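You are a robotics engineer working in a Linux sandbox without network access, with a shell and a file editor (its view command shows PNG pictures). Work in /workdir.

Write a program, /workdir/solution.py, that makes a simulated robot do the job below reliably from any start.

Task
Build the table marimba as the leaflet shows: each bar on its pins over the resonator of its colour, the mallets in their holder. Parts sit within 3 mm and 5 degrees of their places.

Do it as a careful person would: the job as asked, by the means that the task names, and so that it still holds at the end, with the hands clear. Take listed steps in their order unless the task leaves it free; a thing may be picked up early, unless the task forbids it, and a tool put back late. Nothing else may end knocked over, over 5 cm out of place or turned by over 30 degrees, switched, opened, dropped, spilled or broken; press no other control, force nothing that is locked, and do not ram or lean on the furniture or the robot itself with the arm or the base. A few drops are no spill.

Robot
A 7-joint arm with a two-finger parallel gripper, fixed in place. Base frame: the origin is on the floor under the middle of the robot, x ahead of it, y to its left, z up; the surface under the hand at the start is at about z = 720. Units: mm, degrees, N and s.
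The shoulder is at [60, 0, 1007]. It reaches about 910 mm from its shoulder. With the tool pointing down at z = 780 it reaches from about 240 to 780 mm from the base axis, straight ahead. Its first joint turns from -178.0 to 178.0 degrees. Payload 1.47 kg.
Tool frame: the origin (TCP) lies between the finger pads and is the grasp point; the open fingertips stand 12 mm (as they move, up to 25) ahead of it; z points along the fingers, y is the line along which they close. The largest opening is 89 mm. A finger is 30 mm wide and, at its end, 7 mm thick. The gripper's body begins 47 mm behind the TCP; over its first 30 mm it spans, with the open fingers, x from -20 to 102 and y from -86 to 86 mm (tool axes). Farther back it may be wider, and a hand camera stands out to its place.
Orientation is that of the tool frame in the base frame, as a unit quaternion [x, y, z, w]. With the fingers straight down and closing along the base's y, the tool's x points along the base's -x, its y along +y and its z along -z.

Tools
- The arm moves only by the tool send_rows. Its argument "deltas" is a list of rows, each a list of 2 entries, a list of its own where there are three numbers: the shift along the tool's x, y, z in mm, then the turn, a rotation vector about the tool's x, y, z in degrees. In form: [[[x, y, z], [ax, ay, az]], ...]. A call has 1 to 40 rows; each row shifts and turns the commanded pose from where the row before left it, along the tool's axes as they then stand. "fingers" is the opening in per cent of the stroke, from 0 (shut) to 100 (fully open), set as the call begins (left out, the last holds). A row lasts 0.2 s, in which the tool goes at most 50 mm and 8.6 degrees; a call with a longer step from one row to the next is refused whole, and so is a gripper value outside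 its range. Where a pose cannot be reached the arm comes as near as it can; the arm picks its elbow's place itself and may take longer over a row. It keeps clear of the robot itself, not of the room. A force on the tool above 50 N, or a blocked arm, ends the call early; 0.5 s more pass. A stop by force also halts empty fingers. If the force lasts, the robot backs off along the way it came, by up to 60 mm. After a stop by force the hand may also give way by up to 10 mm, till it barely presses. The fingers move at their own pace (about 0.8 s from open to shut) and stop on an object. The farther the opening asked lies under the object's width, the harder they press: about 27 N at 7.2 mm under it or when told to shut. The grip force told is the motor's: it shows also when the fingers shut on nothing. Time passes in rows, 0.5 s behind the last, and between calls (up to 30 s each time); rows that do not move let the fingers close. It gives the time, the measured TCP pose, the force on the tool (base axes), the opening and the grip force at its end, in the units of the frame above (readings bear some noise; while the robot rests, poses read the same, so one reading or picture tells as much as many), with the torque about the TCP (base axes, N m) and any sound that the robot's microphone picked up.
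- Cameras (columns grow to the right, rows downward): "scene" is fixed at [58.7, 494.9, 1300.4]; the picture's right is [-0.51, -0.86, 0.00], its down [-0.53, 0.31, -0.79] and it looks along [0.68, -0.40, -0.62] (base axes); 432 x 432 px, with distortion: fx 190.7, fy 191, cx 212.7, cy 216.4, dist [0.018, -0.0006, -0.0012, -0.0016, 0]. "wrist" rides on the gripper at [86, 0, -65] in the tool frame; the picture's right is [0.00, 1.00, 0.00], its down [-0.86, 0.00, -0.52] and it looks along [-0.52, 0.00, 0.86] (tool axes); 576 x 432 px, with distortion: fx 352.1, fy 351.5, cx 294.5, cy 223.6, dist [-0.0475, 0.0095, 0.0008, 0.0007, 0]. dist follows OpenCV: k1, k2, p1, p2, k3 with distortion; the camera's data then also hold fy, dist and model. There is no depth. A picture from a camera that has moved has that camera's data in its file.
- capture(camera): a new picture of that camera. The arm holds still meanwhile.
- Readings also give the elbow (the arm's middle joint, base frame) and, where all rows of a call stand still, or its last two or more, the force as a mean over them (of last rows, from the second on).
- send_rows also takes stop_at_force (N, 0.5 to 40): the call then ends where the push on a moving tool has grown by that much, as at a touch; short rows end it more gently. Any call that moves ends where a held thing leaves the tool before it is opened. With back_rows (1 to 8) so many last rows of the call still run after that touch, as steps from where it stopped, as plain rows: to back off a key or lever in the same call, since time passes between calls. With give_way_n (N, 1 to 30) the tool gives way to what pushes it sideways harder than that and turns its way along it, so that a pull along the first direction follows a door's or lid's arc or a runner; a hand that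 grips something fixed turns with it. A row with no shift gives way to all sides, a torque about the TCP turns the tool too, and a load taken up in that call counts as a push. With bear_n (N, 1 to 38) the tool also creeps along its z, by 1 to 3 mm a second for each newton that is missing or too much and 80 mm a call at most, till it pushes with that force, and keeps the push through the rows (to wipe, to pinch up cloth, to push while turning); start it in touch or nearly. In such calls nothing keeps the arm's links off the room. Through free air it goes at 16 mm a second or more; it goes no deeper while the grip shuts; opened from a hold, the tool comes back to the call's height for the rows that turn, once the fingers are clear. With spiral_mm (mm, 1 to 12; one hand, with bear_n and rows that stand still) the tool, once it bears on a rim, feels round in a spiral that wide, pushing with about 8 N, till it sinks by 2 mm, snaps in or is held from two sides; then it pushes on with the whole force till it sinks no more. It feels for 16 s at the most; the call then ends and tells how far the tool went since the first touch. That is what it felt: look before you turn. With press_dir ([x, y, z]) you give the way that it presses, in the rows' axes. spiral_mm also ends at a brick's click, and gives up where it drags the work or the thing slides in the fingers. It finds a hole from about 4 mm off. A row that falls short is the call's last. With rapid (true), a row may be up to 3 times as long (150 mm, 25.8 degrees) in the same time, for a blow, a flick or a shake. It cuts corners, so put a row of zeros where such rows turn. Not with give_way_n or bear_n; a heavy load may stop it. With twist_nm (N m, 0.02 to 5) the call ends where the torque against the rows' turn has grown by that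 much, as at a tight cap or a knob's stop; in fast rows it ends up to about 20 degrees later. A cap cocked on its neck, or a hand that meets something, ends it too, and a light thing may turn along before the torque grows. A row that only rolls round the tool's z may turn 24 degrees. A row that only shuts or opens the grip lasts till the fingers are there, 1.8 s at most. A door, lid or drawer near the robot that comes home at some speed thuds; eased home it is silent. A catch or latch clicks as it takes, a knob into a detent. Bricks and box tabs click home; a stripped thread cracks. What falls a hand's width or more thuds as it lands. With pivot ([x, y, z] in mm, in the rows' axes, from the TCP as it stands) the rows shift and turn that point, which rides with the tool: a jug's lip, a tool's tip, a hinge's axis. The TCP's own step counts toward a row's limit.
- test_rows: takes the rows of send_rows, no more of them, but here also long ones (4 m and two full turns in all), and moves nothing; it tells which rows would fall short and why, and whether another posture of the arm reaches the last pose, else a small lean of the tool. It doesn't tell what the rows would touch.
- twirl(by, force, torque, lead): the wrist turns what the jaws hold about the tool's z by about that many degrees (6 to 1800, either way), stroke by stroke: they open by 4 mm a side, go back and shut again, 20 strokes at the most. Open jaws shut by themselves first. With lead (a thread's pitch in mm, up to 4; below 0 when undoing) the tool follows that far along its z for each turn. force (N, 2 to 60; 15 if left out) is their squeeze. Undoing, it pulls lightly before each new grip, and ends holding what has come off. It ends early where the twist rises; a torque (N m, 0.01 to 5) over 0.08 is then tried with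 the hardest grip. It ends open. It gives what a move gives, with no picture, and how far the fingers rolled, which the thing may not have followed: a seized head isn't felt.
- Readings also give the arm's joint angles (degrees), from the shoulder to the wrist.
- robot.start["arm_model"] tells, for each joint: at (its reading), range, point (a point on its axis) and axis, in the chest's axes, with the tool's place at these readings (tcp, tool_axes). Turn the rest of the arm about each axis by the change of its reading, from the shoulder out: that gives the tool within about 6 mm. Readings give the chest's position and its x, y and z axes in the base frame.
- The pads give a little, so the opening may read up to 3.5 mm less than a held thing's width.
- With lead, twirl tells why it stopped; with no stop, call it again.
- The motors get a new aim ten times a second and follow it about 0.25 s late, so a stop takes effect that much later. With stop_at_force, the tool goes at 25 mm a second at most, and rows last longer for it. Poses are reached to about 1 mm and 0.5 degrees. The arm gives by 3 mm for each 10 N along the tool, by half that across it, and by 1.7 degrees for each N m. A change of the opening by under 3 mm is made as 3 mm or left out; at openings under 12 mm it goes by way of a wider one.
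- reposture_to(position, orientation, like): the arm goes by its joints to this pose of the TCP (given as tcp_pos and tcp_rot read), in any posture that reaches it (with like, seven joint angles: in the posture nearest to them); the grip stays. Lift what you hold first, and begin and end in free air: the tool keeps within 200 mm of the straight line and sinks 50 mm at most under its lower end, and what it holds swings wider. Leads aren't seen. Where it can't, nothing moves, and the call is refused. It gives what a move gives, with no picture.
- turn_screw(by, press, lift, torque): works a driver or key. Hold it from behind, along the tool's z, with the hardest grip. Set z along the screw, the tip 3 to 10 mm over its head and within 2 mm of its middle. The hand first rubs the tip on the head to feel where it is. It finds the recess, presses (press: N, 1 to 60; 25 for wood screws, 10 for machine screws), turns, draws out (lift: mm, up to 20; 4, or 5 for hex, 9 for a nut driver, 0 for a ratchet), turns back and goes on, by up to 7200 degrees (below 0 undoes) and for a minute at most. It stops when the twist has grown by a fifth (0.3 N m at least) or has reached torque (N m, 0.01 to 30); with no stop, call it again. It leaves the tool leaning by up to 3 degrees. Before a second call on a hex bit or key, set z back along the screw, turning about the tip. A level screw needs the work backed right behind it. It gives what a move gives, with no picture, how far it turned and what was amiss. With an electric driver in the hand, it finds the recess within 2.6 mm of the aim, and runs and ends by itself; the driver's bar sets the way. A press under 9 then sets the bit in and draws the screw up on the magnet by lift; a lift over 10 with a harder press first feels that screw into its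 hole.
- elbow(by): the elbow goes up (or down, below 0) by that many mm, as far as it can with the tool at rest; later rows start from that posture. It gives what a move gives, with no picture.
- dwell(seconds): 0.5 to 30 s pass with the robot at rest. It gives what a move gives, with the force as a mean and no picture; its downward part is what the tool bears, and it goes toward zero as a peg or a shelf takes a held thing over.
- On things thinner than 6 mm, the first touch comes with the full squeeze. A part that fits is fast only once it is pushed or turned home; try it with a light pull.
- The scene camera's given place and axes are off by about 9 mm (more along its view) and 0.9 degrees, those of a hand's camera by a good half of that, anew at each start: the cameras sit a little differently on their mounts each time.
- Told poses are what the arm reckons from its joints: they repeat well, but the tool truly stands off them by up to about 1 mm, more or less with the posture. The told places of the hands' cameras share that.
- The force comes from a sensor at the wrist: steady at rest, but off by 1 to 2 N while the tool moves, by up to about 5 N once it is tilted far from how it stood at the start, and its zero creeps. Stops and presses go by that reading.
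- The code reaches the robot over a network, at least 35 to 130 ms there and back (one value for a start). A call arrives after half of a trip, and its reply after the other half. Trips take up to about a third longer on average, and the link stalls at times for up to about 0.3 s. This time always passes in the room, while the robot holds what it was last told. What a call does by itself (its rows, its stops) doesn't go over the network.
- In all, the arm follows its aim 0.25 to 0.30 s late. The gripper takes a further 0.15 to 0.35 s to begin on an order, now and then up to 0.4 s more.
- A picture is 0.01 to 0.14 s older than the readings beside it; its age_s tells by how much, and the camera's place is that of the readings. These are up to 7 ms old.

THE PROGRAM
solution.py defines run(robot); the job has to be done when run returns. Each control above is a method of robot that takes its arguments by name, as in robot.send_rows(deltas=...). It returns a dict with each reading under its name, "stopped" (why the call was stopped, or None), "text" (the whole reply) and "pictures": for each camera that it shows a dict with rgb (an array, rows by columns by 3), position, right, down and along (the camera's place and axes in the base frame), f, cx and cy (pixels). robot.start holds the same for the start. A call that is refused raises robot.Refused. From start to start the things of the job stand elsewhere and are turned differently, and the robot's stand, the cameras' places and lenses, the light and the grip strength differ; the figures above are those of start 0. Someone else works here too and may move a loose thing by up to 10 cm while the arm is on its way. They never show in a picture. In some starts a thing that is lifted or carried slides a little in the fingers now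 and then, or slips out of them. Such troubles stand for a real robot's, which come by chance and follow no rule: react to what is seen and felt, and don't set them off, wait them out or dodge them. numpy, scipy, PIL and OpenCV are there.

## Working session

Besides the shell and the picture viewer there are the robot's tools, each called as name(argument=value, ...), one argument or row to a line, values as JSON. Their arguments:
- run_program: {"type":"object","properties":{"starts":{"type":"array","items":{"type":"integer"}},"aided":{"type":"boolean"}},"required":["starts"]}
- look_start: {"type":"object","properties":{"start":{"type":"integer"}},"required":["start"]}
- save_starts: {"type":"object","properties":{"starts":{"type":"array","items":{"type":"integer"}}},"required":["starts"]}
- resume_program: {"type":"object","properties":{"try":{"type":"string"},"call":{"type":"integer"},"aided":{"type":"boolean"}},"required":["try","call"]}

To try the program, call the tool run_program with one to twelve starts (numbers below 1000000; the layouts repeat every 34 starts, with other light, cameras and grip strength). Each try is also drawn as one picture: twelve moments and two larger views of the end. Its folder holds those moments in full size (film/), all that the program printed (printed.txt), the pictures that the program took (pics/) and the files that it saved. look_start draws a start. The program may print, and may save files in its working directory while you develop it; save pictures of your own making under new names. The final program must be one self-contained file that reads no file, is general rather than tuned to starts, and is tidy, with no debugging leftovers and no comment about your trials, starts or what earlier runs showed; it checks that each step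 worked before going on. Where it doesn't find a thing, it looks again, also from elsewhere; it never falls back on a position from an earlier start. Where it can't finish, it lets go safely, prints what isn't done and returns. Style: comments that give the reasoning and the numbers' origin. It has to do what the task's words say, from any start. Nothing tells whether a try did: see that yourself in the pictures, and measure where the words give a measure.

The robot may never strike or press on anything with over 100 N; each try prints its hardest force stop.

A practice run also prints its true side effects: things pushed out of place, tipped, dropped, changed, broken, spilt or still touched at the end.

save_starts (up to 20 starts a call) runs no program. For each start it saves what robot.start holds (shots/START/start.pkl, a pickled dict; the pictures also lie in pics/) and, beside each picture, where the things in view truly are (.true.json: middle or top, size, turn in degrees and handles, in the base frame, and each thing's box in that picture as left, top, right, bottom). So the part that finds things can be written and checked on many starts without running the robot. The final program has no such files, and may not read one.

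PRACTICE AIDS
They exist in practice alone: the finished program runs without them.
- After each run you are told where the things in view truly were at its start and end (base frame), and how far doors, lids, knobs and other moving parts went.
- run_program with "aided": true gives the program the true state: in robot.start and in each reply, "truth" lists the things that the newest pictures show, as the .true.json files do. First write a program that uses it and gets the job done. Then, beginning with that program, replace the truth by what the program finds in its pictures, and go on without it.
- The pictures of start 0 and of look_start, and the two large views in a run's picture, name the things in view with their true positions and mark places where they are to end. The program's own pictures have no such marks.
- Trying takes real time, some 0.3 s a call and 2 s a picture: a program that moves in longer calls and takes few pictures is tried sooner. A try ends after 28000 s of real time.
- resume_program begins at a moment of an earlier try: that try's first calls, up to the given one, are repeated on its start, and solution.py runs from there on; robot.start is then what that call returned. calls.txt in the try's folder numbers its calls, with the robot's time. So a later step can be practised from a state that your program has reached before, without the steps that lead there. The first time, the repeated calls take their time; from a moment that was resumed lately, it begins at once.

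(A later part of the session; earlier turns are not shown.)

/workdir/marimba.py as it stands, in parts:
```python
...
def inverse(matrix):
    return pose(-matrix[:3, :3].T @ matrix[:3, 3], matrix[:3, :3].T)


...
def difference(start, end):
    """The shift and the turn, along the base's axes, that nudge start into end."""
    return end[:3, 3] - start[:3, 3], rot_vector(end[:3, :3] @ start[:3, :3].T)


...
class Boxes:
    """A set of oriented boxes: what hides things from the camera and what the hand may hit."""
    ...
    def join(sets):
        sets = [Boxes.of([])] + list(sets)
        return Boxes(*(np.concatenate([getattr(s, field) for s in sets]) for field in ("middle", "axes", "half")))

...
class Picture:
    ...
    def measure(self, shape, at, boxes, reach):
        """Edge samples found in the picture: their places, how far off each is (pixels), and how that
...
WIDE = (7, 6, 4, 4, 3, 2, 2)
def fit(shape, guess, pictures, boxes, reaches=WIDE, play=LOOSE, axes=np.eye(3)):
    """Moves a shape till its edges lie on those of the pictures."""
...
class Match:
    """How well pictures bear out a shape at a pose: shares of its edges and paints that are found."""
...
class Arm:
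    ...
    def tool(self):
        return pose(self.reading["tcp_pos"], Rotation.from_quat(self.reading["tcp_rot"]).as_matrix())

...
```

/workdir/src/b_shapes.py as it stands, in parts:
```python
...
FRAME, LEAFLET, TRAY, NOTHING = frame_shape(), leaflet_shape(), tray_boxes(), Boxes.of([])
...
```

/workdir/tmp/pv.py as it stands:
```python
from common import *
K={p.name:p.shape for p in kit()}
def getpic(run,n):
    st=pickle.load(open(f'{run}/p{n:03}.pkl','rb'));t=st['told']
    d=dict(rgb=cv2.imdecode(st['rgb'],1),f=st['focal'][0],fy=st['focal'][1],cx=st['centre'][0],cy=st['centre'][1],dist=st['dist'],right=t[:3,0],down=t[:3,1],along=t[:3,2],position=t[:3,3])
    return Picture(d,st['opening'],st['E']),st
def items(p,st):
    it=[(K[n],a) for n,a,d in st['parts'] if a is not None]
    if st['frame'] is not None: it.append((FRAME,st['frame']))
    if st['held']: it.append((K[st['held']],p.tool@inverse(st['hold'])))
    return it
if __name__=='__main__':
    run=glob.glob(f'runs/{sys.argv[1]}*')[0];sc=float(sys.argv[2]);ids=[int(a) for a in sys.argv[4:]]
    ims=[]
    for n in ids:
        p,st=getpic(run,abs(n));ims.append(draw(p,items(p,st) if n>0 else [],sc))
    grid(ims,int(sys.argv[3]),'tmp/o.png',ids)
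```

```bash
cd /workdir && export OMP_NUM_THREADS=1 OPENBLAS_NUM_THREADS=1 && cat > tmp/t17.py <<'E'
from pv import *
for run in sys.argv[1:]:
  run=glob.glob(f'runs/{run}*')[0]
  F=getpic(run,10)[1]['frame'];print(run,F[:3,3])
  for n in range(11,len(glob.glob(run+'/p*.pkl'))):
    p,st=getpic(run,n)
    if np.linalg.norm((p.tool[:3,3]-F[:3,3])[:2]/(100,210))>1 or p.tool[2,3]>1060: continue
    S=F@inverse(st['frame'])
    B=Boxes.join([TRAY.at(F)]+[K[nm].boxes.at(S@a if d else a) for nm,a,d in st['parts'] if a is not None]+([K[st['held']].boxes.at(p.tool@inverse(st['hold']))] if st['held'] else []))
    o=[]
    for re,pl in ((WIDE[2:],1),((14,10)+WIDE,5)):
        at=fit(FRAME,F,[p],B,re,(pl,pl,.5,.03,.03,pl/12));m=Match(FRAME,at,[p],B);o+=[*np.r_[difference(F,at)][[0,1,2,5]],m.edges]
    pts,off,ch=p.measure(FRAME,at,Boxes.join([B,FRAME.boxes.at(at)]),2)
    print(n,(st['held'] or '-')[:9],np.array(o),m.count,np.round((ch[:,:2]**2).sum(0)))
E
python tmp/t17.py 013_start20 013_start25 | sed 's/  */ /g' | head -60
```

```text
runs/013_start20 [625.17 14.38 720.94]
11 red reson [ 0.39 0.4 -0.48 0.01 0.95 0.4 0.41 -0.46 0.01 0.95] 162 [167. 246.]
12 - [ 0.46 0.22 -0.01 -0.02 0.96 0.46 0.22 -0. -0.02 0.96] 202 [310. 319.]
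14 orange re [ 0.26 0.5 0.11 -0.02 0.93 0.25 0.5 0.12 -0.03 0.93] 149 [223. 335.]
15 - [ 0.82 0.23 0.45 -0.04 0.96 0.82 0.23 0.45 -0.04 0.96] 197 [367. 462.]
17 yellow re [ 0.54 -0.2 0.45 -0.01 0.96 0.55 -0.21 0.45 -0.01 0.96] 127 [216. 187.]
18 - [ 0.55 0.1 0.44 -0.01 0.95 0.55 0.1 0.44 -0.01 0.95] 149 [322. 210.]
20 green res [ 0.4 0.21 -0.11 -0. 0.94 0.41 0.25 -0.08 -0. 0.94] 80 [216. 21.]
21 - [ 0.53 0.19 0.29 -0.04 0.97 0.53 0.22 0.32 -0.05 0.97] 118 [323. 35.]
23 teal reso [ 0.16 0.44 0.49 -0.04 0.96 0.17 0.45 0.47 -0.05 0.96] 94 [306. 86.]
24 - [-0.29 0.22 0.47 -0.12 0.97 -0.27 0.23 0.45 -0.15 0.97] 112 [368. 78.]
26 blue reso [-0.46 0.25 0.5 -0.12 0.93 -0.39 0.26 0.48 -0.16 0.94] 144 [306. 588.]
27 - [-0.3 0.32 0.5 -0.07 0.96 -0.26 0.33 0.47 -0.09 0.96] 147 [339. 475.]
29 purple re [-0.57 0.35 0.12 -0.07 0.93 -0.51 0.36 0.12 -0.1 0.93] 173 [303. 519.]
30 - [-0.24 0.74 0.15 -0.05 0.93 -0.21 0.76 0.14 -0.07 0.94] 195 [317. 446.]
31 - [-0.61 0.93 -0.55 0.02 0.89 -0.67 0.96 -0.51 0.04 0.89] 192 [122. 121.]
35 panel [ 0.24 0.26 -0.23 -0.08 0.92 0.22 3.25 -0.2 -0.19 0.85] 57 [227. 66.]
36 - [ 0.6 0.3 0.17 -0.09 0.9 0.61 0.77 0.12 -0.16 0.9 ] 54 [238. 5.]
37 - [-0.04 0.74 -0.98 -0.04 0.91 -0.06 0.75 -0.98 -0.05 0.91] 186 [108. 121.]
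40 - [-0.5 0.62 -0.65 -0.07 0.95 -0.52 0.63 -0.64 -0.1 0.94] 178 [111. 114.]
47 - [-0.2 1.26 -0.39 -0.03 0.87 -0.24 1.29 -0.37 -0.06 0.86] 129 [ 79. 166.]
48 - [-0.44 0.85 -0.1 -0.07 0.95 -0.44 0.86 -0.1 -0.09 0.94] 208 [176. 113.]
50 - [-0.71 0.42 -0.05 -0.02 0.91 -0.71 0.42 -0.05 -0.02 0.91] 166 [113. 227.]
55 - [ 0.15 0.39 -0.01 -0.11 0.91 0.03 0.42 0.11 -0.19 0.9 ] 179 [110. 110.]
61 - [-0.19 0.8 -0.85 -0.06 0.93 -0.23 0.84 -0.81 -0.08 0.93] 187 [111. 125.]
64 - [-0.22 0.65 -0.88 -0.07 0.93 -0.24 0.68 -0.86 -0.09 0.92] 181 [112. 119.]
67 - [-0.09 0.6 -0.88 0.04 0.94 -0.09 0.61 -0.85 0.07 0.93] 182 [112. 119.]
runs/013_start25 [573.9 15.36 720.42]
11 red reson [-0.23 -0.68 -0.15 0.04 0.96 -0.21 -0.69 -0.17 0.06 0.96] 206 [174. 206.]
12 - [-0.45 -1.17 -0.03 0.07 0.94 -0.41 -1.19 -0.05 0.11 0.93] 233 [284. 272.]
14 orange re [-0.61 -0.78 0.18 0.08 0.94 -0.6 -0.8 0.16 0.11 0.94] 200 [200. 270.]
15 - [-0.48 -0.96 0.35 0.1 0.96 -0.47 -0.96 0.34 0.13 0.96] 224 [331. 367.]
17 yellow re [-0.95 -0.84 -0.15 0.05 0.96 -0.95 -0.97 -0.23 0.07 0.96] 131 [199. 33.]
18 - [-0.61 -0.81 0.14 0.04 0.97 -0.61 -0.93 0.06 0.06 0.98] 180 [300. 47.]
20 green res [-0.76 -0.57 -0.01 0.03 0.93 -0.76 -0.66 -0.07 0.06 0.93] 100 [180. 30.]
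21 - [-0.78 -0.52 0.13 0.05 0.97 -0.79 -0.6 0.08 0.07 0.97] 150 [277. 44.]
23 teal reso [-0.66 -0.86 0.17 0.03 0.89 -0.69 -0.89 0.19 0.05 0.91] 128 [260. 83.]
24 - [-0.05 -0.7 0.44 0.04 0.96 -0.06 -0.72 0.45 0.05 0.96] 136 [306. 70.]
26 blue reso [ 0.06 -0.77 0.59 0.03 0.91 0.04 -0.77 0.6 0.05 0.91] 145 [266. 400.]
27 blue reso [-0.73 -0.91 -0.09 0.04 0.92 -0.79 -0.99 -0.12 0.07 0.92] 81 [206. 28.]
28 - [-0.58 -0.73 0.18 0.03 0.95 -0.63 -0.8 0.13 0.05 0.95] 113 [223. 44.]
30 purple re [-0.24 -0.82 -0.02 0.06 0.88 -0.28 -0.84 0.01 0.08 0.88] 187 [264. 431.]
31 - [-0.4 -0.33 0.24 -0. 0.92 -0.41 -0.33 0.25 -0. 0.92] 207 [275. 372.]
32 - [-1.56 -0.63 -0.29 0.01 0.95 -1.61 -0.65 -0.27 0.01 0.95] 165 [103. 93.]
36 panel [-0.71 -0.84 -0.18 -0.03 0.87 -0.69 -1.61 -0.31 0.03 0.88] 63 [257. 3.]
37 - [-0.66 -0.48 0.05 -0.05 0.9 -0.65 -0.57 0.03 -0.06 0.9 ] 88 [279. 7.]
38 - [-1.02 -0.74 -0.46 0. 0.94 -1.04 -0.75 -0.44 0. 0.93] 157 [99. 89.]
42 rail [-0.17 0.1 1.21 -0.02 0.65 -0.3 3.91 1.04 -0.07 0.53] 51 [219. 14.]
43 rail [-0.58 0.05 0.45 -0.01 0.84 -0.71 8. 0.24 -0.09 0.71] 55 [221. 17.]
44 - [-0.85 -0.26 0.2 -0.05 0.8 -0.86 -0.32 0.16 -0.18 0.78] 75 [185. 5.]
46 rail [-0.3 0.03 0.3 -0.03 0.83 -0.4 -2.4 0.53 -0.04 0.81] 54 [222. 59.]
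47 - [-0.04 0.25 -0.06 -0.01 0.88 -0.48 -2.21 1. -0.06 0.87] 72 [140. 47.]
48 - [-0.97 -0.86 -0.21 -0.02 0.92 -1. -0.89 -0.21 -0.03 0.92] 147 [100. 71.]
52 red bar [-0.43 -0.53 0.23 -0.02 0.88 -0.52 -0.5 0.18 -0.07 0.88] 55 [118. 129.]
53 - [-0.59 -0.38 -0.01 0.03 0.92 -0.58 -0.39 -0.05 0.07 0.92] 80 [114. 100.]
55 orange ba [-0.51 -0.3 -0.07 0.01 0.87 -0.52 -0.3 -0.07 0.01 0.88] 63 [114. 126.]
56 - [-0.75 0.29 -0.36 0.01 0.89 -0.77 0.3 -0.39 0.03 0.88] 90 [120. 102.]
58 yellow ba [-0.8 -0.04 0.27 -0.01 0.73 -1.12 -0.06 0.27 -0.14 0.57] 47 [92. 46.]
59 - [-0.73 0.09 -0.13 0.03 0.79 -0.76 0.12 -0.16 0.1 0.84] 64 [103. 41.]
61 green bar [-0.99 -0.47 0.24 0. 0.55 -1.15 -1.3 0.21 -0.03 0.6 ] 44 [90. 23.]
```

```bash
cd /workdir && export OMP_NUM_THREADS=1 OPENBLAS_NUM_THREADS=1 && sed 's/  */ /g' runs/013_start3/log.txt | awk '/YELLOW RES/{f=1} f' | grep -v "swing\|approach:" | sed 's/ lag \[[^]]*\]//' | cut -c1-150 | head -34; awk '$2>270 && $2<290' runs/013_start3/calls.txt | tr '\n' ';' | cut -c1-900
```

```text
[217] YELLOW RESONATOR [612. 544. 743.] cost 2.1 w26/40 tilt 13/0 drop 0 final False hold [-19.22 0. -32. ]
[224] pic 27 q [ 43. 51. -0. 69. 4. 48. 150.]
[232] ! take the fingers did not close on the yellow resonator as they should
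[232] RED RESONATOR [657. 272. 742.] cost 1.2 w26/40 tilt 0/0 drop 0 final False hold [-19.22 0. -48. ]
[242] pic 28 q [ 28. 42. 1. 78. -0. 60. -99.]
[242] located; missing ['yellow resonator']
[250] took: width 25.9 28.1 F [0.6, 0.2, -0.3]
[257] pic 29 q [63. 45. 0. 81. -0. 54. 5.]
[257] held: change [ 0.31 0.29 -0.43 0.07 -0.16 0.24] edges 0.69 paint 1.00 n 67
[262] lowered [ 0.38 -0.43 0.52 -0.09 0.06 -0.18] F [0.3, -0.4, 1.4] T [-0.08, 0.06, 0.01]
[265] pic 30 q [63. 42. 1. 80. -1. 58. 5.]
[265] located; missing ['yellow resonator']
[265] RED RESONATOR [324. 533. 736.] cost 7.1 w32/46 tilt 40/50 drop 0 final True hold [-14.59 0. 15.38]
[274] pic 31 q [ 105. 26. -34. 122. 148. 3. -127.]
[274] located; missing ['yellow resonator']
[282] took: width 32.0 27.7 F [0.7, 0.5, 0.0]
[286] ! travel there is no free way
[286] ! line_up there is no free way
[286] ! put there is no free way
[286] ! travel there is no free way
[314] pic 32 q [ 23. -30. 0. 141. -17. 44. -30.]
[314] ! travel there is no free way
[316] pic 33 q [-26. -28. -1. 136. 17. 49. 28.]
[316] sits orange resonator 2 edges 0.94 n 67 [-0.28 -0.4 -0. 0. 0. 0.85]
[316] sits green resonator 2 edges 0.96 n 102 [-0.31 0.3 0.02 0. 0. 0.06]
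[316] sits teal resonator 2 edges 0.96 n 133 [-0.41 0.47 0.03 -0. 0. 0.05]
[316] sits blue resonator 2 edges 0.97 n 117 [-0.4 0.42 0.02 -0. 0. 0.05]
[316] sits purple resonator 2 edges 0.96 n 90 [-0.42 0.5 0. -0. 0. -0.19]
[319] pic 34 q [ 35. -2. 10. 147. 9. -27. 15.]
[324] pic 35 q [ 71. 15. 0. 103. -62. 66. 145.]
[324] located; missing []
[324] YELLOW RESONATOR [609. 632. 740.] cost 2.5 w26/40 tilt 15/10 drop 0 final False hold [-23.62 -0. -59.27]
[334] pic 36 q [ 49. 60. 0. 52. -5. 54. -18.]
[341] took: width 27.4 27.4 F [0.7, 0.3, 0.0]
149 271.5 s reposture_to;150 272.9 s send_rows;151 274.1 s send_rows;152 274.2 s capture;153 275.9 s send_rows;154 278.3 s send_rows;155 280.2 s send_rows;156 281.8 s send_rows;157 283.3 s send_rows;158 284.4 s send_rows;159 285.7 s send_rows;
```

```bash
cd /workdir && wc -l src/*.py && cat src/a_geometry.py src/b_shapes.py
```

```text
  156 src/a_geometry.py
  250 src/b_shapes.py
  323 src/c_seeing.py
  205 src/d_finding.py
  162 src/e_arm.py
  176 src/f_grips.py
  529 src/g_job.py
 1801 total
"""Builds the table marimba: resonators, front panel, pin rails, bars, mallets, in the leaflet's order.

Every part is a known solid. Colour says roughly where it is; fitting its edges to the wrist camera's
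pictures says where it is to a few tenths of a millimetre, on the table, in the fingers and in its place.
Grips are chosen by trying the hand's shape against everything seen. Parts are lowered by feel.
Units are mm, degrees and N. A pose is a 4 x 4 matrix in the base frame unless said otherwise.
"""
import collections
import itertools

import cv2
import numpy as np
from scipy.spatial.transform import Rotation

# ---------------------------------------------------------------------------------------------- geometry

X, Y, Z = np.eye(3)


def rot(vector):
    """The rotation matrix of a rotation vector in degrees."""
    return cv2.Rodrigues(np.radians(np.asarray(vector, float)))[0]


def rot_vector(matrix):
    return Rotation.from_matrix(matrix).as_rotvec(degrees=True)


def pose(place=(0, 0, 0), axes=np.eye(3)):
    matrix = np.eye(4)
    matrix[:3, :3], matrix[:3, 3] = axes, place
    return matrix


def turn(vector):
    return pose(axes=rot(vector))


def inverse(matrix):
    return pose(-matrix[:3, :3].T @ matrix[:3, 3], matrix[:3, :3].T)


def apply(matrix, points):
    """Carries points (n, 3) by one pose, or by each of a stack of poses."""
    return np.asarray(points, float) @ np.swapaxes(matrix[..., :3, :3], -1, -2) + (
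        matrix[..., None, :3, 3] if matrix.ndim > 2 else matrix[:3, 3])


def nudge(matrix, shift, vector=(0, 0, 0)):
    """The pose shifted, and turned about its own origin, along the base's axes."""
    return pose(matrix[:3, 3] + shift, rot(vector) @ matrix[:3, :3])


def difference(start, end):
    """The shift and the turn, along the base's axes, that nudge start into end."""
    return end[:3, 3] - start[:3, 3], rot_vector(end[:3, :3] @ start[:3, :3].T)


def apart(one, other):
    return tuple(np.linalg.norm(part) for part in difference(one, other))


def unit(vectors):
    return vectors / (np.linalg.norm(vectors, axis=-1, keepdims=True) + 1e-12)


def angle(one, other):
    return np.degrees(np.arccos(np.clip(unit(one) @ unit(other), -1, 1)))


class Boxes:
    """A set of oriented boxes: what hides things from the camera and what the hand may hit."""

    def __init__(self, middle, axes, half):
        self.middle, self.axes, self.half = middle, axes, half

    @staticmethod
    def of(spans):
        """From rows of (x0, x1, y0, y1, z0, z1)."""
        spans = np.array(spans, float).reshape(-1, 3, 2)
        return Boxes(spans.mean(2), np.tile(np.eye(3), (len(spans), 1, 1)), np.ptp(spans, axis=2) / 2)

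    @staticmethod
    def join(sets):
        sets = [Boxes.of([])] + list(sets)
        return Boxes(*(np.concatenate([getattr(s, field) for s in sets]) for field in ("middle", "axes", "half")))

    def at(self, matrix):
        return Boxes(apply(matrix, self.middle), matrix[:3, :3] @ self.axes, self.half)

    def pick(self, which):
        return Boxes(self.middle[which], self.axes[which], self.half[which])

    def grown(self, by):
        return Boxes(self.middle, self.axes, self.half + by)

    def lowest(self, poses):
        """The height of the lowest point, with the set carried to a pose or to each of many."""
        reach = (abs(poses[..., None, 2:3, :3] @ self.axes)[..., 0, :] * self.half).sum(-1)
        return (apply(poses, self.middle)[..., 2] - reach).min(-1)

    def tops_near(self, point, within):
        """The heights of the boxes that reach within so many mm of a point, seen from above."""
        span = np.einsum("mij,mj->mi", abs(self.axes), self.half)
        return (self.middle + span)[(abs(self.middle - point) < span + within)[:, :2].all(1), 2]

    def hide(self, eye, points):
        """Which points lie behind a box. Boxes are shrunk a little so that none hides its own surface."""
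        if not len(points):
            return np.zeros(0, bool)
        rays = points - eye
        way = unit(rays.mean(0))
        to_box = self.middle - eye
        spread = np.arccos(np.clip(unit(rays) @ way, -1, 1)).max()
        size = np.arcsin(np.minimum(np.linalg.norm(self.half, axis=1) / np.linalg.norm(to_box, axis=1), 1))
        near = self.pick((np.arccos(np.clip(unit(to_box) @ way, -1, 1)) < spread + size) | (size > 1.5))
        origin = np.einsum("mi,mij->mj", eye - near.middle, near.axes)[:, None]
        along = rays @ near.axes + 1e-9
        half = near.half[:, None] - 0.3
        one, other = (-half - origin) / along, (half - origin) / along
        enter, leave = np.minimum(one, other).max(2), np.maximum(one, other).min(2)
        return ((enter < leave) & (enter < 1) & (leave > 0)).any(0)

    def gaps(self, others, poses, far=25.0):
        """For this set carried to each of the poses, the least gap to the others (below 0: overlap).

        The gap is the widest one along the 15 separating axes of two boxes, so it never overstates.
        """
        poses = np.asarray(poses).reshape(-1, 4, 4)
        least = np.full(len(poses), float(far))
        middle = apply(poses, self.middle)
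        radius = np.linalg.norm(self.half, axis=1)
        if not len(poses) or not len(others.middle):
            return least
        span = np.einsum("mij,mj->mi", abs(others.axes), others.half) + radius.max() + far
        others = others.pick(((others.middle + span > middle.min((0, 1))) &
                              (others.middle - span < middle.max((0, 1)))).all(1))
        local = np.einsum("nkmi,mij->nkmj", middle[:, :, None] - others.middle, others.axes)
        outside = np.linalg.norm(np.maximum(abs(local) - others.half, 0), axis=3)
        n, k, m = np.nonzero(outside < radius[:, None] + far)
        t, a, b = local[n, k, m], others.half[m], self.half[k]
        r = np.swapaxes(others.axes[m], 1, 2) @ poses[n, :3, :3] @ self.axes[k]
        size = abs(r)
        gap = np.maximum((abs(t) - a - np.einsum("nij,nj->ni", size, b)).max(1),
                         (abs(np.einsum("ni,nij->nj", t, r)) - b - np.einsum("ni,nij->nj", a, size)).max(1))
        for i, j in itertools.product(range(3), repeat=2):
            i1, i2, j1, j2 = (i + 1) % 3, (i + 2) % 3, (j + 1) % 3, (j + 2) % 3
            length = np.hypot(r[:, i1, j], r[:, i2, j])
            cross = (abs(t[:, i2] * r[:, i1, j] - t[:, i1] * r[:, i2, j])
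                     - a[:, i1] * size[:, i2, j] - a[:, i2] * size[:, i1, j]
                     - b[:, j1] * size[:, i, j2] - b[:, j2] * size[:, i, j1])
            gap = np.where(length > 0.01, np.maximum(gap, cross / np.maximum(length, 0.01)), gap)
        np.minimum.at(least, n, gap)
        return least


# ------------------------------------------------------------------------------------------------ shapes
# The kit's sizes are measured, by edge fits to pictures from many sides; they hold to about 0.2 mm.

COLOURS = ["red", "orange", "yellow", "green", "teal", "blue", "purple"]    # the leaflet's order, left to right
PAINTS = COLOURS + ["rosewood", "mahogany", "pale", "felt", "black", "grey", "paper"]


class Shape:
    """A solid as the camera sees it (edges, painted spots) and as the hand meets it (boxes)."""

    def __init__(self, step):
        self.step = step        # spacing of the sample points on edges
        self.edges = []         # rows: point, tangent, the two faces' normals, 1 if it shows only as an outline
        self.spots = []         # rows: point, normal, index of the paint
        self.boxes = []

    def line(self, start, end, one=Z, other=Z, outline=False):
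        start, end = np.array(start, float), np.array(end, float)
        count = max(1, round(np.linalg.norm(end - start) / self.step))
        for share in (np.arange(count) + 1) / (count + 1):
            self.edges.append(np.r_[start + share * (end - start), unit(end - start), one, other, outline])

    def loop(self, corners, normal=Z):
        for start, end in zip(corners, np.roll(corners, -1, 0)):
            self.line(start, end, normal, normal)

    def loft(self, rings, ends=(True, True), smooth=False):
        """The edges of a solid through rings of corners, given from the top down and anticlockwise."""
        rings = np.array(rings, float)
        ahead = np.roll(rings, -1, 1)
        sides = unit(np.cross(rings[1:] + ahead[1:] - rings[:-1] - ahead[:-1], (ahead - rings)[:-1]))
        faces = [np.tile(Z, (rings.shape[1], 1)), *sides, np.tile(-Z, (rings.shape[1], 1))]
        for level, corner in np.ndindex(rings.shape[:2]):
            last = level == len(rings) - 1
            if (level or ends[0]) and (not last or ends[1]):
                self.line(rings[level, corner], ahead[level, corner],
                          faces[level][corner], faces[level + 1][corner], smooth)
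            if not last:
                self.line(rings[level, corner], rings[level + 1, corner],
                          sides[level, corner], sides[level, corner - 1], smooth)

    def block(self, x0, x1, y0, y1, z0, z1, foot=True):
        self.boxes.append((x0, x1, y0, y1, z0, z1))
        self.loft([oblong(x0, x1, y0, y1, z1), oblong(x0, x1, y0, y1, z0)], (True, foot))

    def paint(self, name, xs, ys, zs, normal=Z):
        for point in itertools.product(xs, ys, zs):
            self.spots.append(np.r_[point, normal, PAINTS.index(name)])

    def paint_round(self, name, half, across, zs):
        """Spots on the four sides of a square tube."""
        for side in (1, -1):
            self.paint(name, [side * half], across, zs, side * X)
            self.paint(name, across, [side * half], zs, side * Y)

    def done(self):
        self.edges, self.spots = np.array(self.edges), np.array(self.spots).reshape(-1, 7)
        self.boxes = Boxes.of(self.boxes)
        self.corners = np.array(list(itertools.product(*zip(self.edges[:, :3].min(0), self.edges[:, :3].max(0)))))
        return self


def oblong(x0, x1, y0, y1, z):
    return np.array([(x0, y0, z), (x1, y0, z), (x1, y1, z), (x0, y1, z)], float)


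def square(half, z, y=0):
    return oblong(-half, half, y - half, y + half, z)


def circle(radius, z, x=0, y=0, corners=12):
    way = np.arange(corners) * 2 * np.pi / corners
    return np.c_[x + radius * np.cos(way), y + radius * np.sin(way), np.full(corners, z)]


# The frame's origin is on the table, under its middle hole; x points away from the player and y to the left.
TABLE_Z = 720.0         # as the task says; the fit refines it
TRAY_TOP, RACK_TOP, WALL_TOP, DOWEL_TOP, SLOT_FLOOR, HOLDER_TOP = 9.0, 124.0, 130.0, 141.0, 76.0, 87.0
PITCH = 45.0            # of holes, pins and bars
SLOT_X = -66.0
RAIL_X, RAIL_SLOPE = 40.0, 0.06     # the rails lie at x = +-(40 + 0.06 y)
RAIL_HOLE = 172.3
HOLDER_X, HOLDER_Y, HOLDER_DEPTH = 24.0, -197.0, 30.0


def frame_shape():
    shape = Shape(7)
    for side in (1, -1):
        inner, outer = side * 165.2, side * 178.8
        shape.boxes.append((-77.7, 77.7, *sorted((inner, outer)), 47, WALL_TOP))
        shape.loft([oblong(-77.7, 77.7, *sorted((inner, outer)), z) for z in (WALL_TOP, 47)], (True, False))
        slot = [(SLOT_X + dx, y, WALL_TOP) for dx, y in ((-3.8, inner), (-3.8, side * 170), (3.8, side * 170),
                                                         (3.8, inner))]
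        for start, end in zip(slot, slot[1:]):
            shape.line(start, end)
        for x in (1, -1):
            shape.boxes.append((*sorted((x * 50, x * 78)), *sorted((inner, outer)), TRAY_TOP, 47))
            dowel = x * (RAIL_X + RAIL_SLOPE * side * 172)
            shape.boxes.append((dowel - 3.5, dowel + 3.5, side * 172 - 3.5, side * 172 + 3.5, WALL_TOP, DOWEL_TOP))
            shape.line((x * 24.95, 0, RACK_TOP), (x * 24.95, inner, RACK_TOP), Z, x * X)
        shape.loop(circle(4.5, HOLDER_TOP, side * HOLDER_X, HOLDER_Y))
        shape.paint("mahogany", (-55, -15, 15, 70), [side * 172], [WALL_TOP])
        shape.paint("grey", (-30, 0), (side * 40, side * 90), [TRAY_TOP])
    for hole in range(-3, 4):
        shape.loop(square(13.6, RACK_TOP, hole * PITCH))
        shape.paint("mahogany", (-19, 19), [hole * PITCH], [RACK_TOP])
    shape.paint("mahogany", [0], np.arange(-2.5, 3) * PITCH, [RACK_TOP])
    shape.boxes += [(-25, 25, -165, 165, RACK_TOP - 7, RACK_TOP), (55, 63, -165, 165, 81, 100)]
    shape.block(-39.8, 39.8, -208, -178.8, 52, HOLDER_TOP)
    return shape.done()


def tray_boxes():
    """The table and the kit's tray, which holds the frame in corner blocks, about the frame's origin."""
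    spans = [(-330, 480, -700, 700, -60, 0), (-230, 110, -450, 440, -10, TRAY_TOP),
             (-7, 37, 218, 427, 0, 39), (-7, 37, -392, -238, 0, 39), (-70, 30, -443, -417, 0, 39)]     # stands
    for x in (-88, -173):
        spans += [(x - 4, x + 4, 217, 425, 0, 16), (x - 4, x + 4, -394, -238, 0, 16)]    # ribs under the bars
    for x, y in itertools.product((1, -1), repeat=2):
        spans.append((*sorted((x * 64, x * 86)), *sorted((y * 164, y * 187)), 0, 19))    # corner blocks
        spans.append((*sorted((-124 + x * 3.5, -124 + x * 10)), y * 125 - 16, y * 125 + 6, 0, 24))  # panel's clips
    return Boxes.of(spans)


COLLAR = 12.0


def resonator_shape(colour):
    """A square tube with a blunt point; the origin is in the middle of the collar's top."""
    length = 105 - 8 * COLOURS.index(colour)
    shape = Shape(4.5)
    shape.loft([square(16, 0), square(16, -COLLAR)])
    shape.loft([square(13, -COLLAR), square(13, 20 - length), square(4, -length)], (False, True))
    shape.loop(square(10, 0))
    shape.boxes = [(-16, 16, -16, 16, -COLLAR, 0), (-13, 13, -13, 13, 20 - length, -COLLAR),
                   (-8, 8, -8, 8, 8 - length, 20 - length), (-4, 4, -4, 4, -length, 8 - length)]
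    shape.paint(colour, (-13, 13), (-13, 0, 13), [0])
    shape.paint(colour, [0], (-13, 13), [0])
    shape.paint_round(colour, 16, (-11, 0, 11), [-6])
    shape.paint_round("pale", 13, (-6, 6), np.linspace(-22, 22 - length, 3))
    shape.length, shape.ends = length, np.outer((-COLLAR, 20 - length), Z)
    return shape.done()


def bar_shape(colour):
    """Lies along x; the origin is its middle."""
    rank = COLOURS.index(colour)
    half, hole = 85.6 - 4.82 * rank, RAIL_X + RAIL_SLOPE * PITCH * (3 - rank)
    shape = Shape(6)
    shape.block(-half, half, -13.9, 13.9, -6, 6)
    for end, side in itertools.product((1, -1), repeat=2):
        shape.loop(circle(3.55, side * 6, end * hole, corners=10), side * Z)
        shape.line((end * 12.5, -14, side * 6), (end * 12.5, 14, side * 6), side * Z, side * Z)
        shape.paint(colour, [end * 7], (-8, 0, 8), [side * 6], side * Z)
        shape.paint(colour, [end * 7], [side * 14], [0], side * Y)
        shape.paint("rosewood", (end * 21, end * (half - 7)), (-8, 8), [side * 6], side * Z)
        shape.paint("rosewood", (end * 21, end * (half - 7)), [side * 14], [0], side * Y)
    shape.length, shape.ends = 2 * half, np.outer((hole, -hole), X)
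    return shape.done()


PIN = 19.0      # how far a pin stands out of its rail


def rail_shape():
    """Lies along x; the origin is the middle of the wood."""
    shape = Shape(8)
    shape.block(-184, 184, -7, 7, -7, 7)
    shape.loop(oblong(-151, 151, -4, 4, 7.6))       # a strip of felt
    for end in (1, -1):
        shape.loop(circle(4.2, 7, end * RAIL_HOLE))
        shape.paint("pale", (end * 160, end * 180), [0], [7])
        shape.paint("pale", np.arange(-160, 161, 40), [end * 7], [0], end * Y)
    for x in np.arange(-3, 4) * PITCH * RAIL_HOLE / 172:
        shape.loft([circle(2.05, z, x, corners=10) for z in (6 + PIN, 7.6)], smooth=True)
        shape.boxes.append((x - 1.4, x + 1.4, -1.4, 1.4, 7, 6 + PIN))
    shape.paint("felt", np.r_[np.arange(-3, 3) * PITCH + 15, np.arange(-3, 3) * PITCH + 30], [0], [7])
    shape.length, shape.ends = 368, np.outer((RAIL_HOLE, -RAIL_HOLE), X)
    return shape.done()


def panel_shape():
    """Stands along x on its long edge; the origin is its middle. Both faces bear the same inlay."""
    shape = Shape(8)
    shape.block(-168.9, 168.9, -3.05, 3.05, -24, 24)
    for side in (1, -1):
        shape.paint("pale", np.linspace(-160, 160, 12), [0], [side * 24], side * Z)
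    shape.length, shape.ends = 338, np.outer((167, -167), X)
    return shape.done()


def mallet_shape():
    """A 7 mm stick under a barrel-shaped head; the origin is the head's middle."""
    shape = Shape(9)
    shape.loft([circle(radius, z, corners=16) for radius, z in
                ((9, 12), (11.4, 7), (12, 0), (11.4, -7), (9, -12))], smooth=True)
    shape.loft([circle(3.5, z, corners=16) for z in (-12, -147)], (False, True), smooth=True)
    shape.boxes = [(-8, 8, -8, 8, -11.5, 11.5), (-11, 11, -4.5, 4.5, -7, 7), (-4.5, 4.5, -11, 11, -7, 7),
                   (-2.4, 2.4, -2.4, 2.4, -147, -12)]
    shape.paint("black", (-5, 5), (-5, 5), [12])
    shape.paint_round("black", 11.5, [0], (-4, 4))
    shape.paint_round("pale", 3.5, [0], np.linspace(-30, -110, 4))
    shape.length, shape.ends = 159, np.outer((-147, -118), Z)
    return shape.done()


def leaflet_shape():
    """An A3 sheet on a stand; the origin is the middle of its lower edge and z runs up the sheet."""
    shape = Shape(12)
    shape.loop(np.array([(0, -210, 0), (0, 210, 0), (0, 210, 297), (0, -210, 297)]), -X)
    shape.paint("paper", [0], np.linspace(-200, 200, 15), (4, 75), -X)
    shape.paint("paper", [0], (-206, 206), np.linspace(20, 200, 6), -X)
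    shape.boxes = [(0, 60, -212, 212, -5, 300)]
    return shape.done()


LEAFLET_LEAN = 28.5


FRAME, LEAFLET, TRAY, NOTHING = frame_shape(), leaflet_shape(), tray_boxes(), Boxes.of([])
BESIDE_TRAY = Boxes.of([(-330, 400, 465, 700, 0, 100), (-330, 400, -700, -460, 0, 100)])    # other things may lie here


def fingertip(opening):
    """How far the fingertips stand ahead of the TCP: they ride on 55 mm links, from 12 mm when open to 25."""
    return np.sqrt(55 ** 2 - (opening / 2 - 9.04) ** 2) - 29.64


def finger_boxes(opening):
    """Each finger is a 7 mm plate with a narrower backing, a knuckle and a link (tool frame)."""
    tip, spans = fingertip(opening), []
    for side in (1, -1):
        for half, inner, outer, front, back in ((16, 0, 7, 2.5, 38), (13, 0, 7, 0, 2.5), (9, 7, 12.5, 10.5, 42),
                                                (14, 0, 21, 38, 58), (8, 10, 33, 48, 62), (8, 10, 43, 60, 90)):
            spans.append((-half, half, *sorted((side * (opening / 2 + inner), side * (opening / 2 + outer))),
                          tip - back, tip - front))
    return Boxes.of(spans)


# The palm, the wrist, the box on the palm's back and the camera on its bracket, which slants by 31 degrees.
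PALM = Boxes.join([Boxes.of([(-30, 30, -57, 57, -90, -47), (-39, 39, -55, 55, -170, -90),
                             (-50, 50, -58, 58, -310, -170), (-62, -30, -19, 19, -128, -84)]),
                   Boxes.of([(-16, 16, -17, 17, -42, -8), (-78, -16, -8, 8, -37, -22)]).at(
                       pose((86.25, 0, -64.65), rot(-31.12 * Y)))])


def hand_boxes(opening):
    return Boxes.join([finger_boxes(opening), PALM])
```

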